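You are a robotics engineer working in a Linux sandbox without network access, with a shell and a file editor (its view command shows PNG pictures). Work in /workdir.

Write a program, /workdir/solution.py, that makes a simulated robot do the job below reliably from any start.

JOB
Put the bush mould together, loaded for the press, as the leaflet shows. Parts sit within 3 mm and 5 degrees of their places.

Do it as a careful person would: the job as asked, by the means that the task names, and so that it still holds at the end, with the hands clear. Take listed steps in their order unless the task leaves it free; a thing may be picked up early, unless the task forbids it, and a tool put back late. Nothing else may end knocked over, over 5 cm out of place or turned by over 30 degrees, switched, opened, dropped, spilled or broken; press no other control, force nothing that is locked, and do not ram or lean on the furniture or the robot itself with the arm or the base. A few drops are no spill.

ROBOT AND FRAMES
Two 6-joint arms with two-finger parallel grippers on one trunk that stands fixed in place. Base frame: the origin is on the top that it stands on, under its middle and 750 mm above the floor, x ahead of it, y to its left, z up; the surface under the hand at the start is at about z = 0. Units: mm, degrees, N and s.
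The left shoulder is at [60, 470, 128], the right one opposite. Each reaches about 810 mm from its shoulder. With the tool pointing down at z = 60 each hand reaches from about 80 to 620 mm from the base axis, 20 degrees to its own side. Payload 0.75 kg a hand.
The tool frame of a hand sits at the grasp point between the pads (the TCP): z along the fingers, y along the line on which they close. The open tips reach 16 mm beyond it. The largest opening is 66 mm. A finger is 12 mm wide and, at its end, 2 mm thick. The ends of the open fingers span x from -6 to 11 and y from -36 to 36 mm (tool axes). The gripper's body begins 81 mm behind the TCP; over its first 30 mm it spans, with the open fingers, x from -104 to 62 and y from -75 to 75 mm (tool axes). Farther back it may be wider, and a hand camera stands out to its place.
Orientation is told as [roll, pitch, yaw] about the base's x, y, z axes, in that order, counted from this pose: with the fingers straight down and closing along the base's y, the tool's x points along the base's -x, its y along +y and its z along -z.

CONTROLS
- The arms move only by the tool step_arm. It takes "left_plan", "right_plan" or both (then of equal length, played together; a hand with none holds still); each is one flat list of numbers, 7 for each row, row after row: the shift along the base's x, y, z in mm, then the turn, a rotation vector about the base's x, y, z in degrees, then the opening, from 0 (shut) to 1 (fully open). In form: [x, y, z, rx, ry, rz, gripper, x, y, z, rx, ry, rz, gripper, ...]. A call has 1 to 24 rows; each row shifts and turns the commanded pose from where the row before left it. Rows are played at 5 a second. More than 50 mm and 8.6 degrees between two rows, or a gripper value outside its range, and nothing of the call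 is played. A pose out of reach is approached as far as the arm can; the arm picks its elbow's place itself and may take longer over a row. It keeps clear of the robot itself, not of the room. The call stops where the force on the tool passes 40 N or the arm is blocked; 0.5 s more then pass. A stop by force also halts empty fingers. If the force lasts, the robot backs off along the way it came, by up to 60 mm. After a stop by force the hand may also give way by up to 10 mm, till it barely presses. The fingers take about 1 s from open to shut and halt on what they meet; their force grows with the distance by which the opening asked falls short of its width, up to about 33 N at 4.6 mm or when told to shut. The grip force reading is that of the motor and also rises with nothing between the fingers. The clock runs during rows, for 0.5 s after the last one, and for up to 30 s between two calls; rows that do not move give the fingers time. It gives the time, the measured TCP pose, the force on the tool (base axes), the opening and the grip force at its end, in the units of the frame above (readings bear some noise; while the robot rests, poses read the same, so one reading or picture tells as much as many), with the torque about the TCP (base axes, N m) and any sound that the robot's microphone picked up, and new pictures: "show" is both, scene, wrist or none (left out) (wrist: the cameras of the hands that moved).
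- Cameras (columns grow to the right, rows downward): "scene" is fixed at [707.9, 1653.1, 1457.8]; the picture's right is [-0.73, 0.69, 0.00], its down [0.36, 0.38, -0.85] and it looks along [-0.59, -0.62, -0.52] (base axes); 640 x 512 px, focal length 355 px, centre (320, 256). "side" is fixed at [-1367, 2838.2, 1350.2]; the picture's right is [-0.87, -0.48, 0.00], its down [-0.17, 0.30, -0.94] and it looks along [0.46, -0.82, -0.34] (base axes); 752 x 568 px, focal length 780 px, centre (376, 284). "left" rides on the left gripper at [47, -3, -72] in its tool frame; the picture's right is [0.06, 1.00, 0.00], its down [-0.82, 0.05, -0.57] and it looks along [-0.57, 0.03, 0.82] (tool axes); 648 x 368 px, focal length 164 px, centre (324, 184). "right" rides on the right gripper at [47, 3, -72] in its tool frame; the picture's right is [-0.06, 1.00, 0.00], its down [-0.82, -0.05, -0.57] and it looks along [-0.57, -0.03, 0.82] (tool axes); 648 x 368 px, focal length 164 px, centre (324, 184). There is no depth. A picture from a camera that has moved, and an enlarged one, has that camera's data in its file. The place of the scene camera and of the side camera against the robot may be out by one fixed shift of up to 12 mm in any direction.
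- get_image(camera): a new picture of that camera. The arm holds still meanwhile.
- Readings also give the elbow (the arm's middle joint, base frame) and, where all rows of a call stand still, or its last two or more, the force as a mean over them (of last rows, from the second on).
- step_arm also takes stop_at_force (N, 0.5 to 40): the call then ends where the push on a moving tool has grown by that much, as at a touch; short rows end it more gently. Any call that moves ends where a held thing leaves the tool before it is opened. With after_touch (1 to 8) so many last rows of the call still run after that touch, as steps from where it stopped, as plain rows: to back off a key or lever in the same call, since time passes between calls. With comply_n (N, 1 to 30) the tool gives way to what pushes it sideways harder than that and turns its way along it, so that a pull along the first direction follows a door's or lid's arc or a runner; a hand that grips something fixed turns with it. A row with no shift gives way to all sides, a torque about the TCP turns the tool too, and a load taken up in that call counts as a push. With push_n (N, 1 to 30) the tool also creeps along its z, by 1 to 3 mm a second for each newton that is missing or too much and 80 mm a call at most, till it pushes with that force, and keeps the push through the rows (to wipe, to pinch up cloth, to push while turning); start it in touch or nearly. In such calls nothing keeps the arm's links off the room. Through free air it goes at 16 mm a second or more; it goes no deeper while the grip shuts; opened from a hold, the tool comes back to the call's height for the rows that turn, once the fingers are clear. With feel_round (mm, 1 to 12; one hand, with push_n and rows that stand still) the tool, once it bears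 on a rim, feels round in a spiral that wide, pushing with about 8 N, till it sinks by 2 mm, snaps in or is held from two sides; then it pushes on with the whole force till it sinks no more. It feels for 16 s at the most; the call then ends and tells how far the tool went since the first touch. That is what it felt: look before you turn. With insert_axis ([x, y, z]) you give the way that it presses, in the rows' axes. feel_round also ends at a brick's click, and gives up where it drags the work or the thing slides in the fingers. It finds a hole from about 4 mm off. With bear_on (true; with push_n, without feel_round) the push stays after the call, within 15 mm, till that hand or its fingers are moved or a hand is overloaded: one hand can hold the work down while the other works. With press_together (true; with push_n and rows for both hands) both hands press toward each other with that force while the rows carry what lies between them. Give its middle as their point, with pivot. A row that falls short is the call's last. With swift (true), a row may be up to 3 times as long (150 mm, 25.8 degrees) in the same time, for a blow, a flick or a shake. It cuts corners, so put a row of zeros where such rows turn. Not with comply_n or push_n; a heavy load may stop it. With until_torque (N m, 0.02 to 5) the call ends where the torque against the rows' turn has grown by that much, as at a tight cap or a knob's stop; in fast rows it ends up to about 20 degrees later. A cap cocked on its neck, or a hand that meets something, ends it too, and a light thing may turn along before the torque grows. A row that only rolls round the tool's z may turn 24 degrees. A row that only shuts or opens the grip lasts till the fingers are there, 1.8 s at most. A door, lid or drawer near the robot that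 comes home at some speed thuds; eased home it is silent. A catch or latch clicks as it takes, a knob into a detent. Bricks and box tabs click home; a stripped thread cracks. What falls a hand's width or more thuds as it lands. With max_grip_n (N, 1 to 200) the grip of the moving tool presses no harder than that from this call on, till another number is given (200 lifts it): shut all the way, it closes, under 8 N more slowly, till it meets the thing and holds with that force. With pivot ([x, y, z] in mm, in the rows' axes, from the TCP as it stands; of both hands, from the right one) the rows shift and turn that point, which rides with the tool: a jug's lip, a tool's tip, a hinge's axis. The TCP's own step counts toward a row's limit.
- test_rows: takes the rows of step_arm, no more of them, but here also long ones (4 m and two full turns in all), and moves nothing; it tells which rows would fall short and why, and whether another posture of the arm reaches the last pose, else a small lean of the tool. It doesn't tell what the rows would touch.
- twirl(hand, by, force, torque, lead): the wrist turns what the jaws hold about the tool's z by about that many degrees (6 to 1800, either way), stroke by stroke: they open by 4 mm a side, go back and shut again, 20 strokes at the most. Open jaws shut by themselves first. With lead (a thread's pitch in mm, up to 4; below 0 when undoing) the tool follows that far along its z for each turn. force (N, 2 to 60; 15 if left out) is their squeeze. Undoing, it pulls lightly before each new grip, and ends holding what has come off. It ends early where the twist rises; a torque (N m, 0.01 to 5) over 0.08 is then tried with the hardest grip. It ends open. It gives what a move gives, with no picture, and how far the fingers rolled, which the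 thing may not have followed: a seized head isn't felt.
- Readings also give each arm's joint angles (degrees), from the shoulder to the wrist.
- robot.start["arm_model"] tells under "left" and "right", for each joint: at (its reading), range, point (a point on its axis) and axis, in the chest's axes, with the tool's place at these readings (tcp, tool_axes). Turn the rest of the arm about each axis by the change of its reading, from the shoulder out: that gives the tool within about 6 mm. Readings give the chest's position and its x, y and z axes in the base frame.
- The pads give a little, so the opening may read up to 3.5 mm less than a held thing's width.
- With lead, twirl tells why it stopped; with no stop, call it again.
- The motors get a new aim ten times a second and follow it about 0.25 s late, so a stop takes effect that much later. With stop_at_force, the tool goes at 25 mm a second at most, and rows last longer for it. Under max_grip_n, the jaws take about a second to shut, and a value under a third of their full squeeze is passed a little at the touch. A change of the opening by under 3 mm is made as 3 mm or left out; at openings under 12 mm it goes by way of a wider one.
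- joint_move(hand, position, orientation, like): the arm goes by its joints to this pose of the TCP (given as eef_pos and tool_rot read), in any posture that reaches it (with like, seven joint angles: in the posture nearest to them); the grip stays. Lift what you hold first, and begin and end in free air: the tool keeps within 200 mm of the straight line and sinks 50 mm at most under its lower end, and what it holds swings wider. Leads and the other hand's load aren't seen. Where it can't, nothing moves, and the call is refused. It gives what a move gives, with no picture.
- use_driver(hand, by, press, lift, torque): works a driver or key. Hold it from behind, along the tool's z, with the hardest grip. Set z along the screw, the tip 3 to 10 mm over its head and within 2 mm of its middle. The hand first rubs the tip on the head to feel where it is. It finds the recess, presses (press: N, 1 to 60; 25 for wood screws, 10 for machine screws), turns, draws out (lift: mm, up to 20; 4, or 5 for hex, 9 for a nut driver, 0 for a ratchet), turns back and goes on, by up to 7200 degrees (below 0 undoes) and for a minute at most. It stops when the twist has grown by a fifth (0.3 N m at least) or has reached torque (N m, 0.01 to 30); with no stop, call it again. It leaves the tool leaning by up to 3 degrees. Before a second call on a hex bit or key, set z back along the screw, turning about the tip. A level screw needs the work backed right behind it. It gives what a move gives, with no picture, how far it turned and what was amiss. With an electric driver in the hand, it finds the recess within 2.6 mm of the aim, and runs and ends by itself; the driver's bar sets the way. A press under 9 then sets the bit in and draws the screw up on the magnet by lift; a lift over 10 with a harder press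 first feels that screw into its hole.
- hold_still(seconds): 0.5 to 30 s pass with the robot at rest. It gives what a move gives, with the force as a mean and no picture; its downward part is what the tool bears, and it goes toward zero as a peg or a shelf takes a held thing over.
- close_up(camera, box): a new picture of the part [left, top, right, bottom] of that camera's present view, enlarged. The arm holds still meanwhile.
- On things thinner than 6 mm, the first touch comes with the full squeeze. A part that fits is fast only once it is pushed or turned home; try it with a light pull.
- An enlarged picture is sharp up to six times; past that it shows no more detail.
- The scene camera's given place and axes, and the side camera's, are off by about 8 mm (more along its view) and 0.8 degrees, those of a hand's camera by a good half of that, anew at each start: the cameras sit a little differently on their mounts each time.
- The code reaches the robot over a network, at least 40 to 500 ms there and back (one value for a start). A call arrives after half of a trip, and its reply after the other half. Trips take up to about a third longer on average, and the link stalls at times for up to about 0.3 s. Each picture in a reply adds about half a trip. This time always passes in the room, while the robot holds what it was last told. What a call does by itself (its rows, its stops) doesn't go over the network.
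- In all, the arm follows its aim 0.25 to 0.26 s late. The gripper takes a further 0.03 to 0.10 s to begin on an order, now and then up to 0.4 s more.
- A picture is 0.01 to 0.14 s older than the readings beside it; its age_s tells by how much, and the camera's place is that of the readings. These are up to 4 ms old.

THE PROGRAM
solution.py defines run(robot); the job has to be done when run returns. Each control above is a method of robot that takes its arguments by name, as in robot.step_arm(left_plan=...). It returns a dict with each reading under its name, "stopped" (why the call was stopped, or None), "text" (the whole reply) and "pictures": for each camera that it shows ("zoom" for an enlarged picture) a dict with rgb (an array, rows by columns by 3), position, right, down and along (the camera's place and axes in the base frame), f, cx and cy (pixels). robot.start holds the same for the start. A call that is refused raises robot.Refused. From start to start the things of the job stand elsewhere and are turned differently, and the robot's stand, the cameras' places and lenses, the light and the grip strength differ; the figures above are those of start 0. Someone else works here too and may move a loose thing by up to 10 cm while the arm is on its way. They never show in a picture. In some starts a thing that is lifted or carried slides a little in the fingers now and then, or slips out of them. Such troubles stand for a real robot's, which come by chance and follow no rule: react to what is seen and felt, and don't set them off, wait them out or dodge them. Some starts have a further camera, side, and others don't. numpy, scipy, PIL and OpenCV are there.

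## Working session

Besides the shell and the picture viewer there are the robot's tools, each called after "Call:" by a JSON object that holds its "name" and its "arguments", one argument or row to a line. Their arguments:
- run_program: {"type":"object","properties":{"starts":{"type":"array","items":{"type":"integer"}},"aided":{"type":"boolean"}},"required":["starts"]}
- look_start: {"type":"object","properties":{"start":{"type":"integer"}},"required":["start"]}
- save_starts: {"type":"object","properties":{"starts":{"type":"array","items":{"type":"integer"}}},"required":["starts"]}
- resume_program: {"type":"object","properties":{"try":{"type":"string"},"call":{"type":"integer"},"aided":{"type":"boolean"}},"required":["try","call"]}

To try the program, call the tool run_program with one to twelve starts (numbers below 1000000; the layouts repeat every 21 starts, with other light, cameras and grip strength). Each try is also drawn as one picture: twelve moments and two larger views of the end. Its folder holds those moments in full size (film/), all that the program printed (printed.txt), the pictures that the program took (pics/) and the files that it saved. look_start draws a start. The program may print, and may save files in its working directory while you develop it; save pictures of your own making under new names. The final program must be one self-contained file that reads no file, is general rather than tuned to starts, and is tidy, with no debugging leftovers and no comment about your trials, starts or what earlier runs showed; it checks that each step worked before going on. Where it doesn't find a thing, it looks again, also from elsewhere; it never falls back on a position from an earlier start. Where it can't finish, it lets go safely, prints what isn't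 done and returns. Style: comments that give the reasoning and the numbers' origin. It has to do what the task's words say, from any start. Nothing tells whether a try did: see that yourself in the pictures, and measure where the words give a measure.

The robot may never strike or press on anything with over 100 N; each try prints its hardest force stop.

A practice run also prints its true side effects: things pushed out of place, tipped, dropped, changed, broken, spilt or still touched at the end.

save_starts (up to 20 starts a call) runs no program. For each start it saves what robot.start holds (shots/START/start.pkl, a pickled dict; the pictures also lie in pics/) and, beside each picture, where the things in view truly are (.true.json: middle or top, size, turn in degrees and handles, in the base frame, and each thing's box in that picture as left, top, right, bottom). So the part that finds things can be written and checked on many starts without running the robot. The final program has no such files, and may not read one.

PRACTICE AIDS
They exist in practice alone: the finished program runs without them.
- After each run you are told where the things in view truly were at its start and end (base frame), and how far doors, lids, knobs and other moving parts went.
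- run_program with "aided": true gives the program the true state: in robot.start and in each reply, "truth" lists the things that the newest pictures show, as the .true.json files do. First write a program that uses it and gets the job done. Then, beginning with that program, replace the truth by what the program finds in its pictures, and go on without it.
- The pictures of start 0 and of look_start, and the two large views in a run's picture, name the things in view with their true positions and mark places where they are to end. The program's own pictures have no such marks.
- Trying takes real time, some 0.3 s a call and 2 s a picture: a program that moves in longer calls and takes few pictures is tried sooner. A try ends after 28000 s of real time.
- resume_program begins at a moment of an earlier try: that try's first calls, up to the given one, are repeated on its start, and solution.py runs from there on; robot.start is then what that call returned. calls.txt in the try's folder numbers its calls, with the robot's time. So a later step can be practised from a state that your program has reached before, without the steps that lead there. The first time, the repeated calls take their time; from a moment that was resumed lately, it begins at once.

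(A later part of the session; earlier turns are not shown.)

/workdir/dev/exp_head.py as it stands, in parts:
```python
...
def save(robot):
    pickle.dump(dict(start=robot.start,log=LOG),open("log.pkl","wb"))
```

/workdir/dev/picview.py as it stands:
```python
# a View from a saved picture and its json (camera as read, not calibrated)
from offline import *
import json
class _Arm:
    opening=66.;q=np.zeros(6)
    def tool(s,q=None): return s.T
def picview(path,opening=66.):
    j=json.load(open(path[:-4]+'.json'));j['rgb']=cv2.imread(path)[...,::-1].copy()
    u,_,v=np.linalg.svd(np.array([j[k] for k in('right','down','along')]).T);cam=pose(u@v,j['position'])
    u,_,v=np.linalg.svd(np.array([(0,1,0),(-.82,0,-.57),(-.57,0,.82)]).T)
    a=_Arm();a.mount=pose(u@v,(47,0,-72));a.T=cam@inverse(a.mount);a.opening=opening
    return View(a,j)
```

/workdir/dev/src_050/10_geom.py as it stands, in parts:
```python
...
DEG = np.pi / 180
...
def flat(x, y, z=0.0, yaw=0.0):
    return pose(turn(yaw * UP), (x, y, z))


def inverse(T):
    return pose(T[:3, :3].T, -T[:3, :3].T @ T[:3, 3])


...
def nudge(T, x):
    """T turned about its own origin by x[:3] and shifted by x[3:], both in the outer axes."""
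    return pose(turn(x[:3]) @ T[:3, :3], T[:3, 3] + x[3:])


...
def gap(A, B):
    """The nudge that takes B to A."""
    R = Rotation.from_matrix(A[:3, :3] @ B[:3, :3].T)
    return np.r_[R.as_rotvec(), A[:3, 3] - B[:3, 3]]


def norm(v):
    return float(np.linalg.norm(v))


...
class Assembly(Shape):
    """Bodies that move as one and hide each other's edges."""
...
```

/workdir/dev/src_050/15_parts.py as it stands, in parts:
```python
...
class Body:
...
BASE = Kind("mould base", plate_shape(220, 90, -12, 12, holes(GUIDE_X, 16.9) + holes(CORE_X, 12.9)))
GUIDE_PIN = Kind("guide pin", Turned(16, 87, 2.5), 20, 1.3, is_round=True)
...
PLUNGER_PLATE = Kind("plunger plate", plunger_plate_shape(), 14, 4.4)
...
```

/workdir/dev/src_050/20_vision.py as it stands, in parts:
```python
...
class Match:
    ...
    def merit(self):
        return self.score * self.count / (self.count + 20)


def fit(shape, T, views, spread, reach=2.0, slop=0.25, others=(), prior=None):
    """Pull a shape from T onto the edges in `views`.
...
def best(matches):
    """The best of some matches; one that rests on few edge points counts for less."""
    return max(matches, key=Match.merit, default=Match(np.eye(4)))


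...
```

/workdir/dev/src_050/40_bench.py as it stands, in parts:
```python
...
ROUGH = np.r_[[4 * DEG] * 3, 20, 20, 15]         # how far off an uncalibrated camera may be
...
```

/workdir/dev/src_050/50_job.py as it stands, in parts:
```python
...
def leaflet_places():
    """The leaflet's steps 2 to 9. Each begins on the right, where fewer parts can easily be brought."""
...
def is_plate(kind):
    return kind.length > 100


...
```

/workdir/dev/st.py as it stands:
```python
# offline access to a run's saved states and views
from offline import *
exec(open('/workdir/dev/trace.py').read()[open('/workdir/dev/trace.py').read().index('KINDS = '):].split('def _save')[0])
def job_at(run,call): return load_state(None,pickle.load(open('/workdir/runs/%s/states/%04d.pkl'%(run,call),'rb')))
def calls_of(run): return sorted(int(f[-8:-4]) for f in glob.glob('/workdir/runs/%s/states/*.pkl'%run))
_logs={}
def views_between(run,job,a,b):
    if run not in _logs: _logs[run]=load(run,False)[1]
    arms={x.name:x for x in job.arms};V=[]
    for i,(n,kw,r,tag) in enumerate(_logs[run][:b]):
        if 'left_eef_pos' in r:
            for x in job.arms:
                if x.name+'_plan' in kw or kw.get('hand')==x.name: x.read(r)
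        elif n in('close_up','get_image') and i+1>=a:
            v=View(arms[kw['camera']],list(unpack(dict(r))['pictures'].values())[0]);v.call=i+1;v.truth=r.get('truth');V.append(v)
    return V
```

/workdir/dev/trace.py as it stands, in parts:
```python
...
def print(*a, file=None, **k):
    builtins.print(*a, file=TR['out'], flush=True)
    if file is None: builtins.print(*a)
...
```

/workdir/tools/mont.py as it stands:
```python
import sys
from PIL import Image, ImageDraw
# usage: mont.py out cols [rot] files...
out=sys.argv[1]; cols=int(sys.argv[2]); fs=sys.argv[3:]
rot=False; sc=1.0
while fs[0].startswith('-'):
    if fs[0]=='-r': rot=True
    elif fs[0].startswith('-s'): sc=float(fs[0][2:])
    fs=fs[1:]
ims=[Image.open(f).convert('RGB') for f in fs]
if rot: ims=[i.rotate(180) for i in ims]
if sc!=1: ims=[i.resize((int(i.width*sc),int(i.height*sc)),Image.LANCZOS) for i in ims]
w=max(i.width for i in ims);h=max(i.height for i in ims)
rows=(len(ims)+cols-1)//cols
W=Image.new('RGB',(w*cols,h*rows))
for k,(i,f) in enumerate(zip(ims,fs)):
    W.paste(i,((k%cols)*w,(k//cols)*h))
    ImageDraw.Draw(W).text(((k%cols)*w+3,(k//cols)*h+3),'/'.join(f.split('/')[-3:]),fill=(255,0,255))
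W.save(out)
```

View /tmp/v.png

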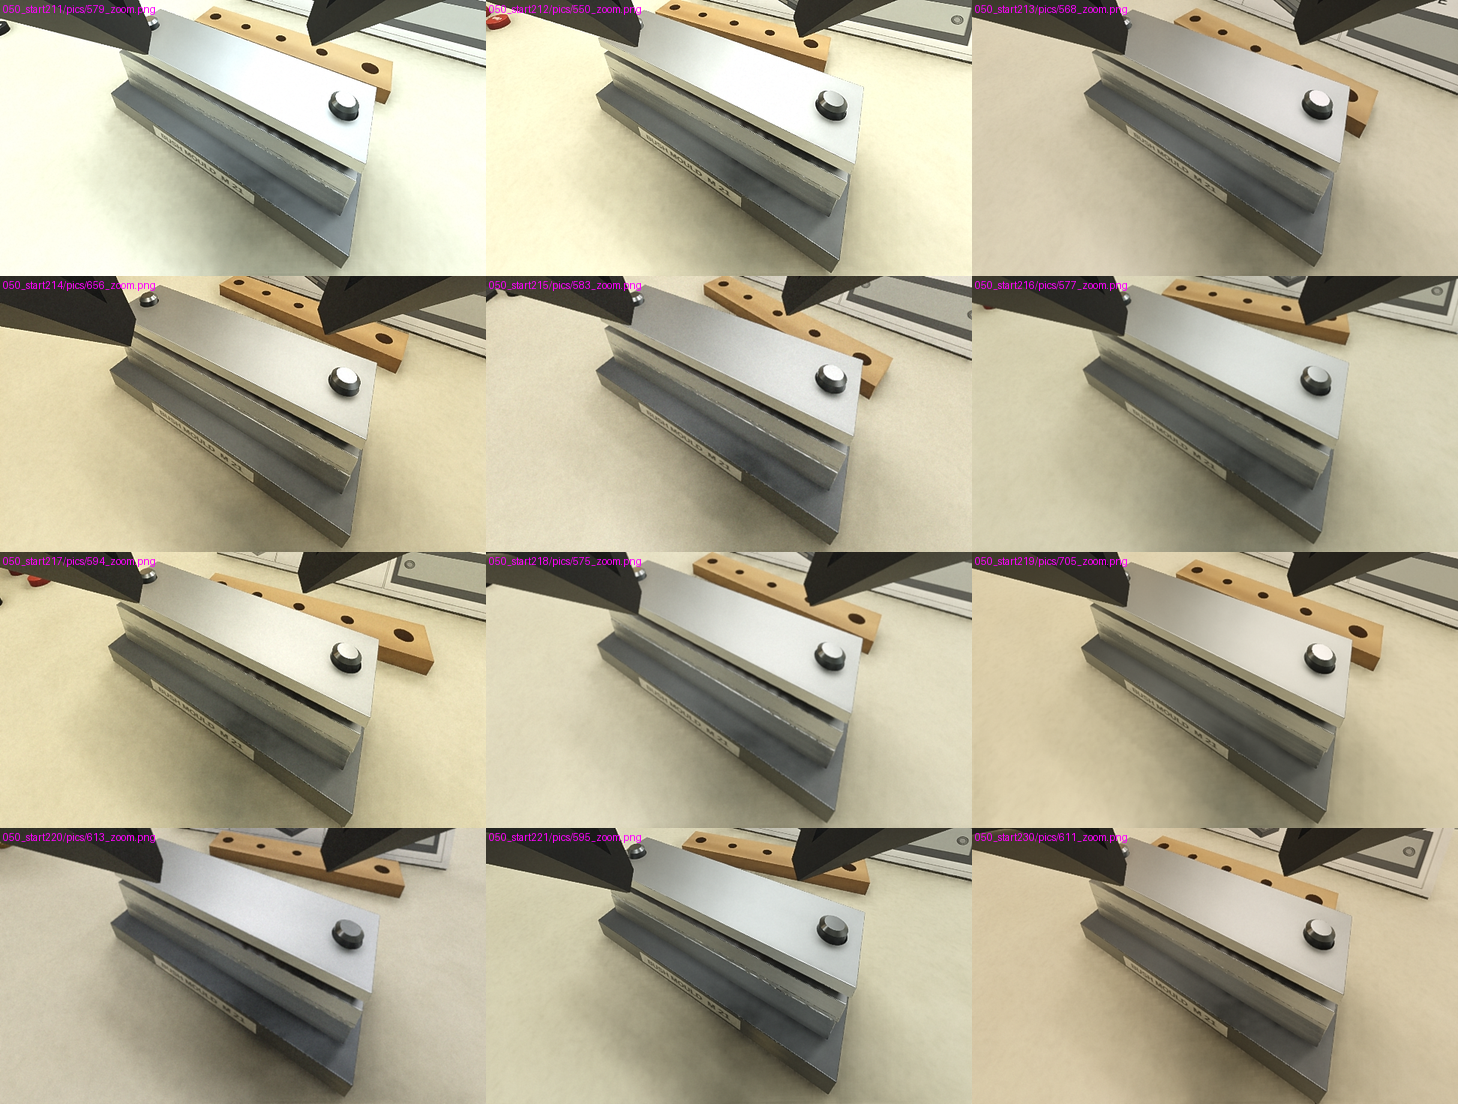

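View /workdir/runs/050_start214/film.png

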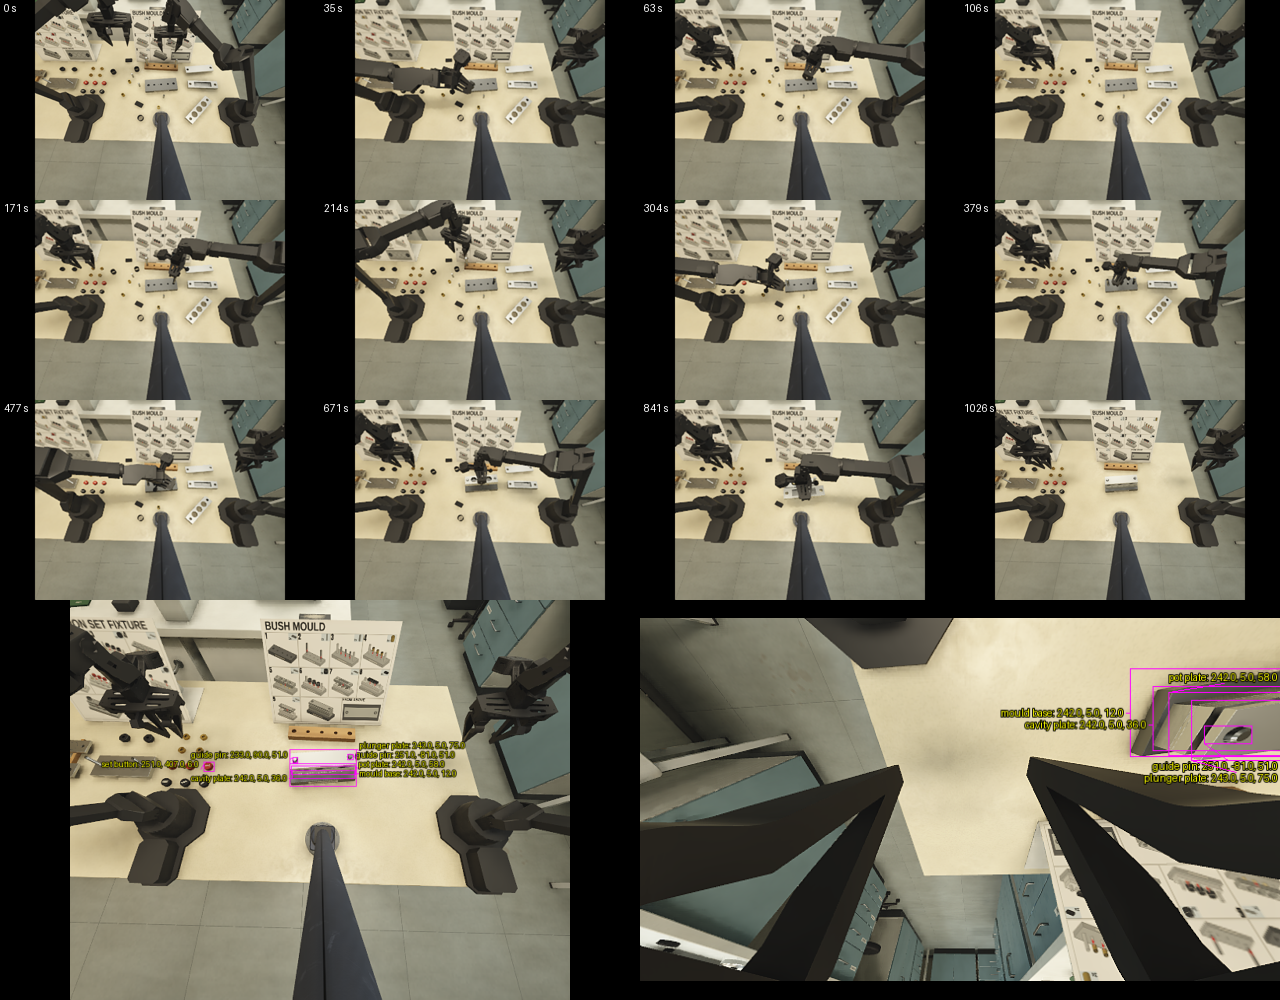

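```bash
cd /workdir; python3 - <<'E'
from PIL import Image
import glob,json
W=Image.new('RGB',(1300,1130))
for i,s in enumerate((211,221,230)):
    im=Image.open(f'runs/050_start{s}/film.png').convert('RGB').crop((150,700,570,820)).resize((1260//2*1+20,186),Image.LANCZOS)
    W.paste(im,(0,i*190))
    im=Image.open(f'runs/050_start{s}/film.png').convert('RGB').crop((860,620,1280,860)).resize((420,240),Image.LANCZOS)
    W.paste(im,(i*430,580))
P=sorted(glob.glob('runs/050_start218/pics/*.png'))
print([p.split('/')[-1] for p in P[-16:]])
W.crop((0,0,1300,830)).save('/tmp/v.png')
E
python3 tools/mont.py /tmp/v2.png 4 -r -s0.5 $(ls runs/050_start218/pics/*.png | tail -16 | head -8)
```

```text
['493_zoom.png', '504_zoom.png', '511_zoom.png', '514_zoom.png', '516_zoom.png', '521_zoom.png', '529_zoom.png', '536_zoom.png', '538_zoom.png', '540_zoom.png', '545_zoom.png', '554_right.png', '564_right.png', '566_right.png', '568_right.png', '575_zoom.png']
```

View /tmp/v.png

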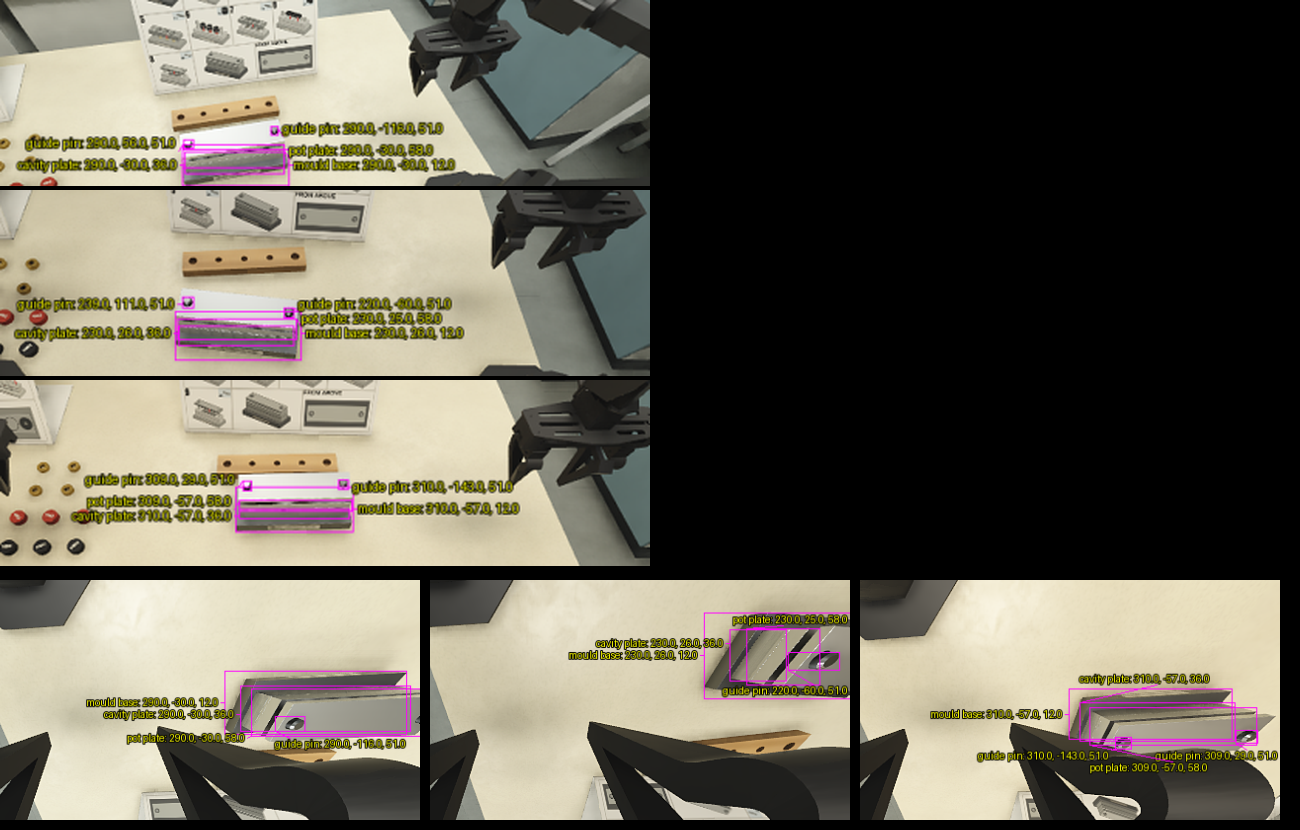

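View /tmp/v2.png

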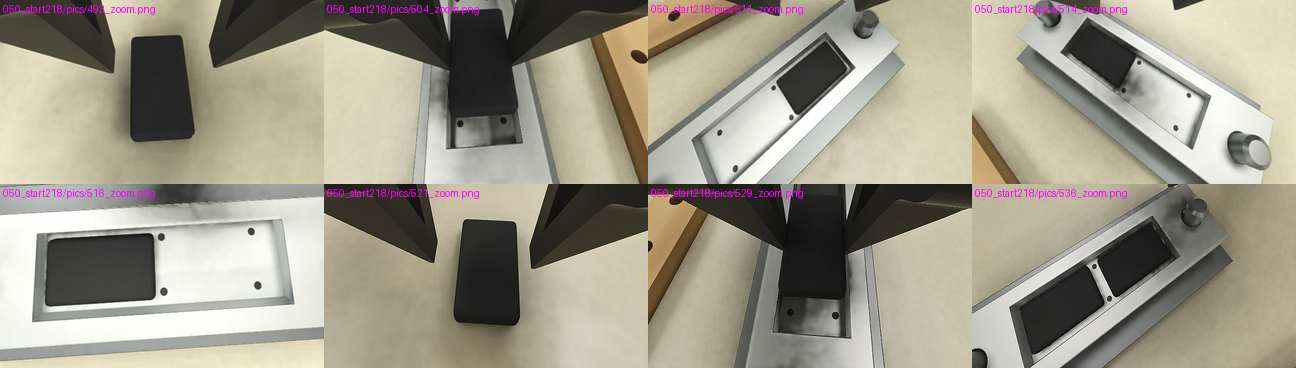

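```bash
cd /workdir/dev; cat plun.py; cmp ../solution.py ../runs/050_start211/solution.py && echo same
```

```text
from st import *
import sys
from multiprocessing import Pool
def one(run):
    try:
        cs=calls_of(run); job=job_at(run,cs[-1])
        if job.to_do[0].kind is not PLUNGER_PLATE: return run+' -'
        V=views_between(run,job,cs[-1],99999)
        out=run
        pl=job.to_do[0]; members=list(job.mould)
        for v,final in ((V[-2],0),(V[-1],1)):
            part=Body(PLUNGER_PLATE, job.base@pl.T) if final else Body(PLUNGER_PLATE, v.tool@grasp(Body(PLUNGER_PLATE,np.eye(4)),0,0)[1].T)
            B=job.look_at_mould(v,members,part)
            bodies=job.built(B)+[part]
            sp=np.r_[[0.3*DEG]*3,2,2,0.5]
            m=fit(BASE.shape,B,[v],sp,2,0.25,bodies[1:])
            out+=' | base-asm %s %.2f/%d'%((m.T-B)[:3,3].round(1),m.merit(),m.count)
            if final:
                for b in bodies[1:]:
                    if is_plate(b.kind):
                        T0=B@pl.T if b is part else b.T
                        k=fit(b.shape,T0,[v],sp,2,0.25,[o for o in bodies if o is not b])
                        d=(inverse(m.T)@k.T)[:2,3]
                        out+=' %s %s'%(b.kind.name[:3],(m.T[:2,:2]@d).round(1))
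                out+=' = %.1f'%norm(d)
        return out
    except Exception as e: return run+' '+repr(e)
if __name__=='__main__':
    with Pool(4) as p:
        for r in p.imap(one,sys.argv[1:]): print(r)
same
```

```bash
cd /workdir/dev; cat > t39.py <<'E'
from picview import *
B={211:(290,-30,-90),212:(297,-41,-95),213:(307,-39,-80),214:(242,5,-84),219:(230,-73,-82),220:(253,23,-102),221:(230,26,-97),230:(310,-57,-90)}
pl=leaflet_places();mem=[Body(BASE,np.eye(4))]+[Body(p.kind,p.T) for p in pl if is_plate(p.kind) or p.kind is GUIDE_PIN];A=Assembly(mem)
for s,(x,y,a) in B.items():
    v=picview(sorted(glob.glob('/workdir/runs/050_start%d/pics/*.png'%s))[-1]);T0=flat(x,y,12,a*DEG)
    m=best(fit(A,nudge(T0,np.r_[0,0,0,d]),[v],ROUGH,5,.4) for d in itertools.product((-14,0,14),(-14,0,14),(-8,8)))
    m=fit(A,m.T,[v],ROUGH,1.5,.25);bod=[Body(b.kind,m.T@b.T) for b in mem];sp=np.r_[[.3*DEG]*3,2,2,.5]
    b=fit(BASE.shape,m.T,[v],sp,2,.25,bod[1:]);k=fit(PLUNGER_PLATE.shape,bod[-1].T,[v],sp,2,.25,bod[:-1])
    g=gap(inverse(b.T)@k.T,pl[-1].T);print(s,'%.2f %.2f %.2f'%(m.merit(),b.merit(),k.merit()),(g[:3]/DEG).round(1),g[3:].round(1),'%.1f'%norm(g[3:]),flush=True)
E
timeout 500 python3 t39.py
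```

```text
211 0.71 0.66 0.85 [-0.5 -0.1  0.1] [-0.2  0.2 -0.2] 0.3
212 0.74 0.67 0.83 [-0.5 -0.1  0.2] [-0.4  0.1 -0.3] 0.5
213 0.70 0.67 0.85 [-0.4 -0.2  0.2] [ 0.2 -0.1 -0.1] 0.2
214 0.64 0.69 0.85 [-0.4 -0.  -0. ] [-0.6  0.4 -0.1] 0.7
219 0.71 0.68 0.84 [-0.3 -0.2  0. ] [ 0.1 -0.1 -0.1] 0.1
220 0.64 0.52 0.82 [-0.4 -0.3  0.3] [ 0.1  0.  -0.2] 0.2
221 0.65 0.63 0.84 [-0.4 -0.2  0.4] [0.6 0.1 0.2] 0.6
230 0.70 0.62 0.81 [-0.5 -0.1  0. ] [-0.2  0.3 -0.2] 0.4
```

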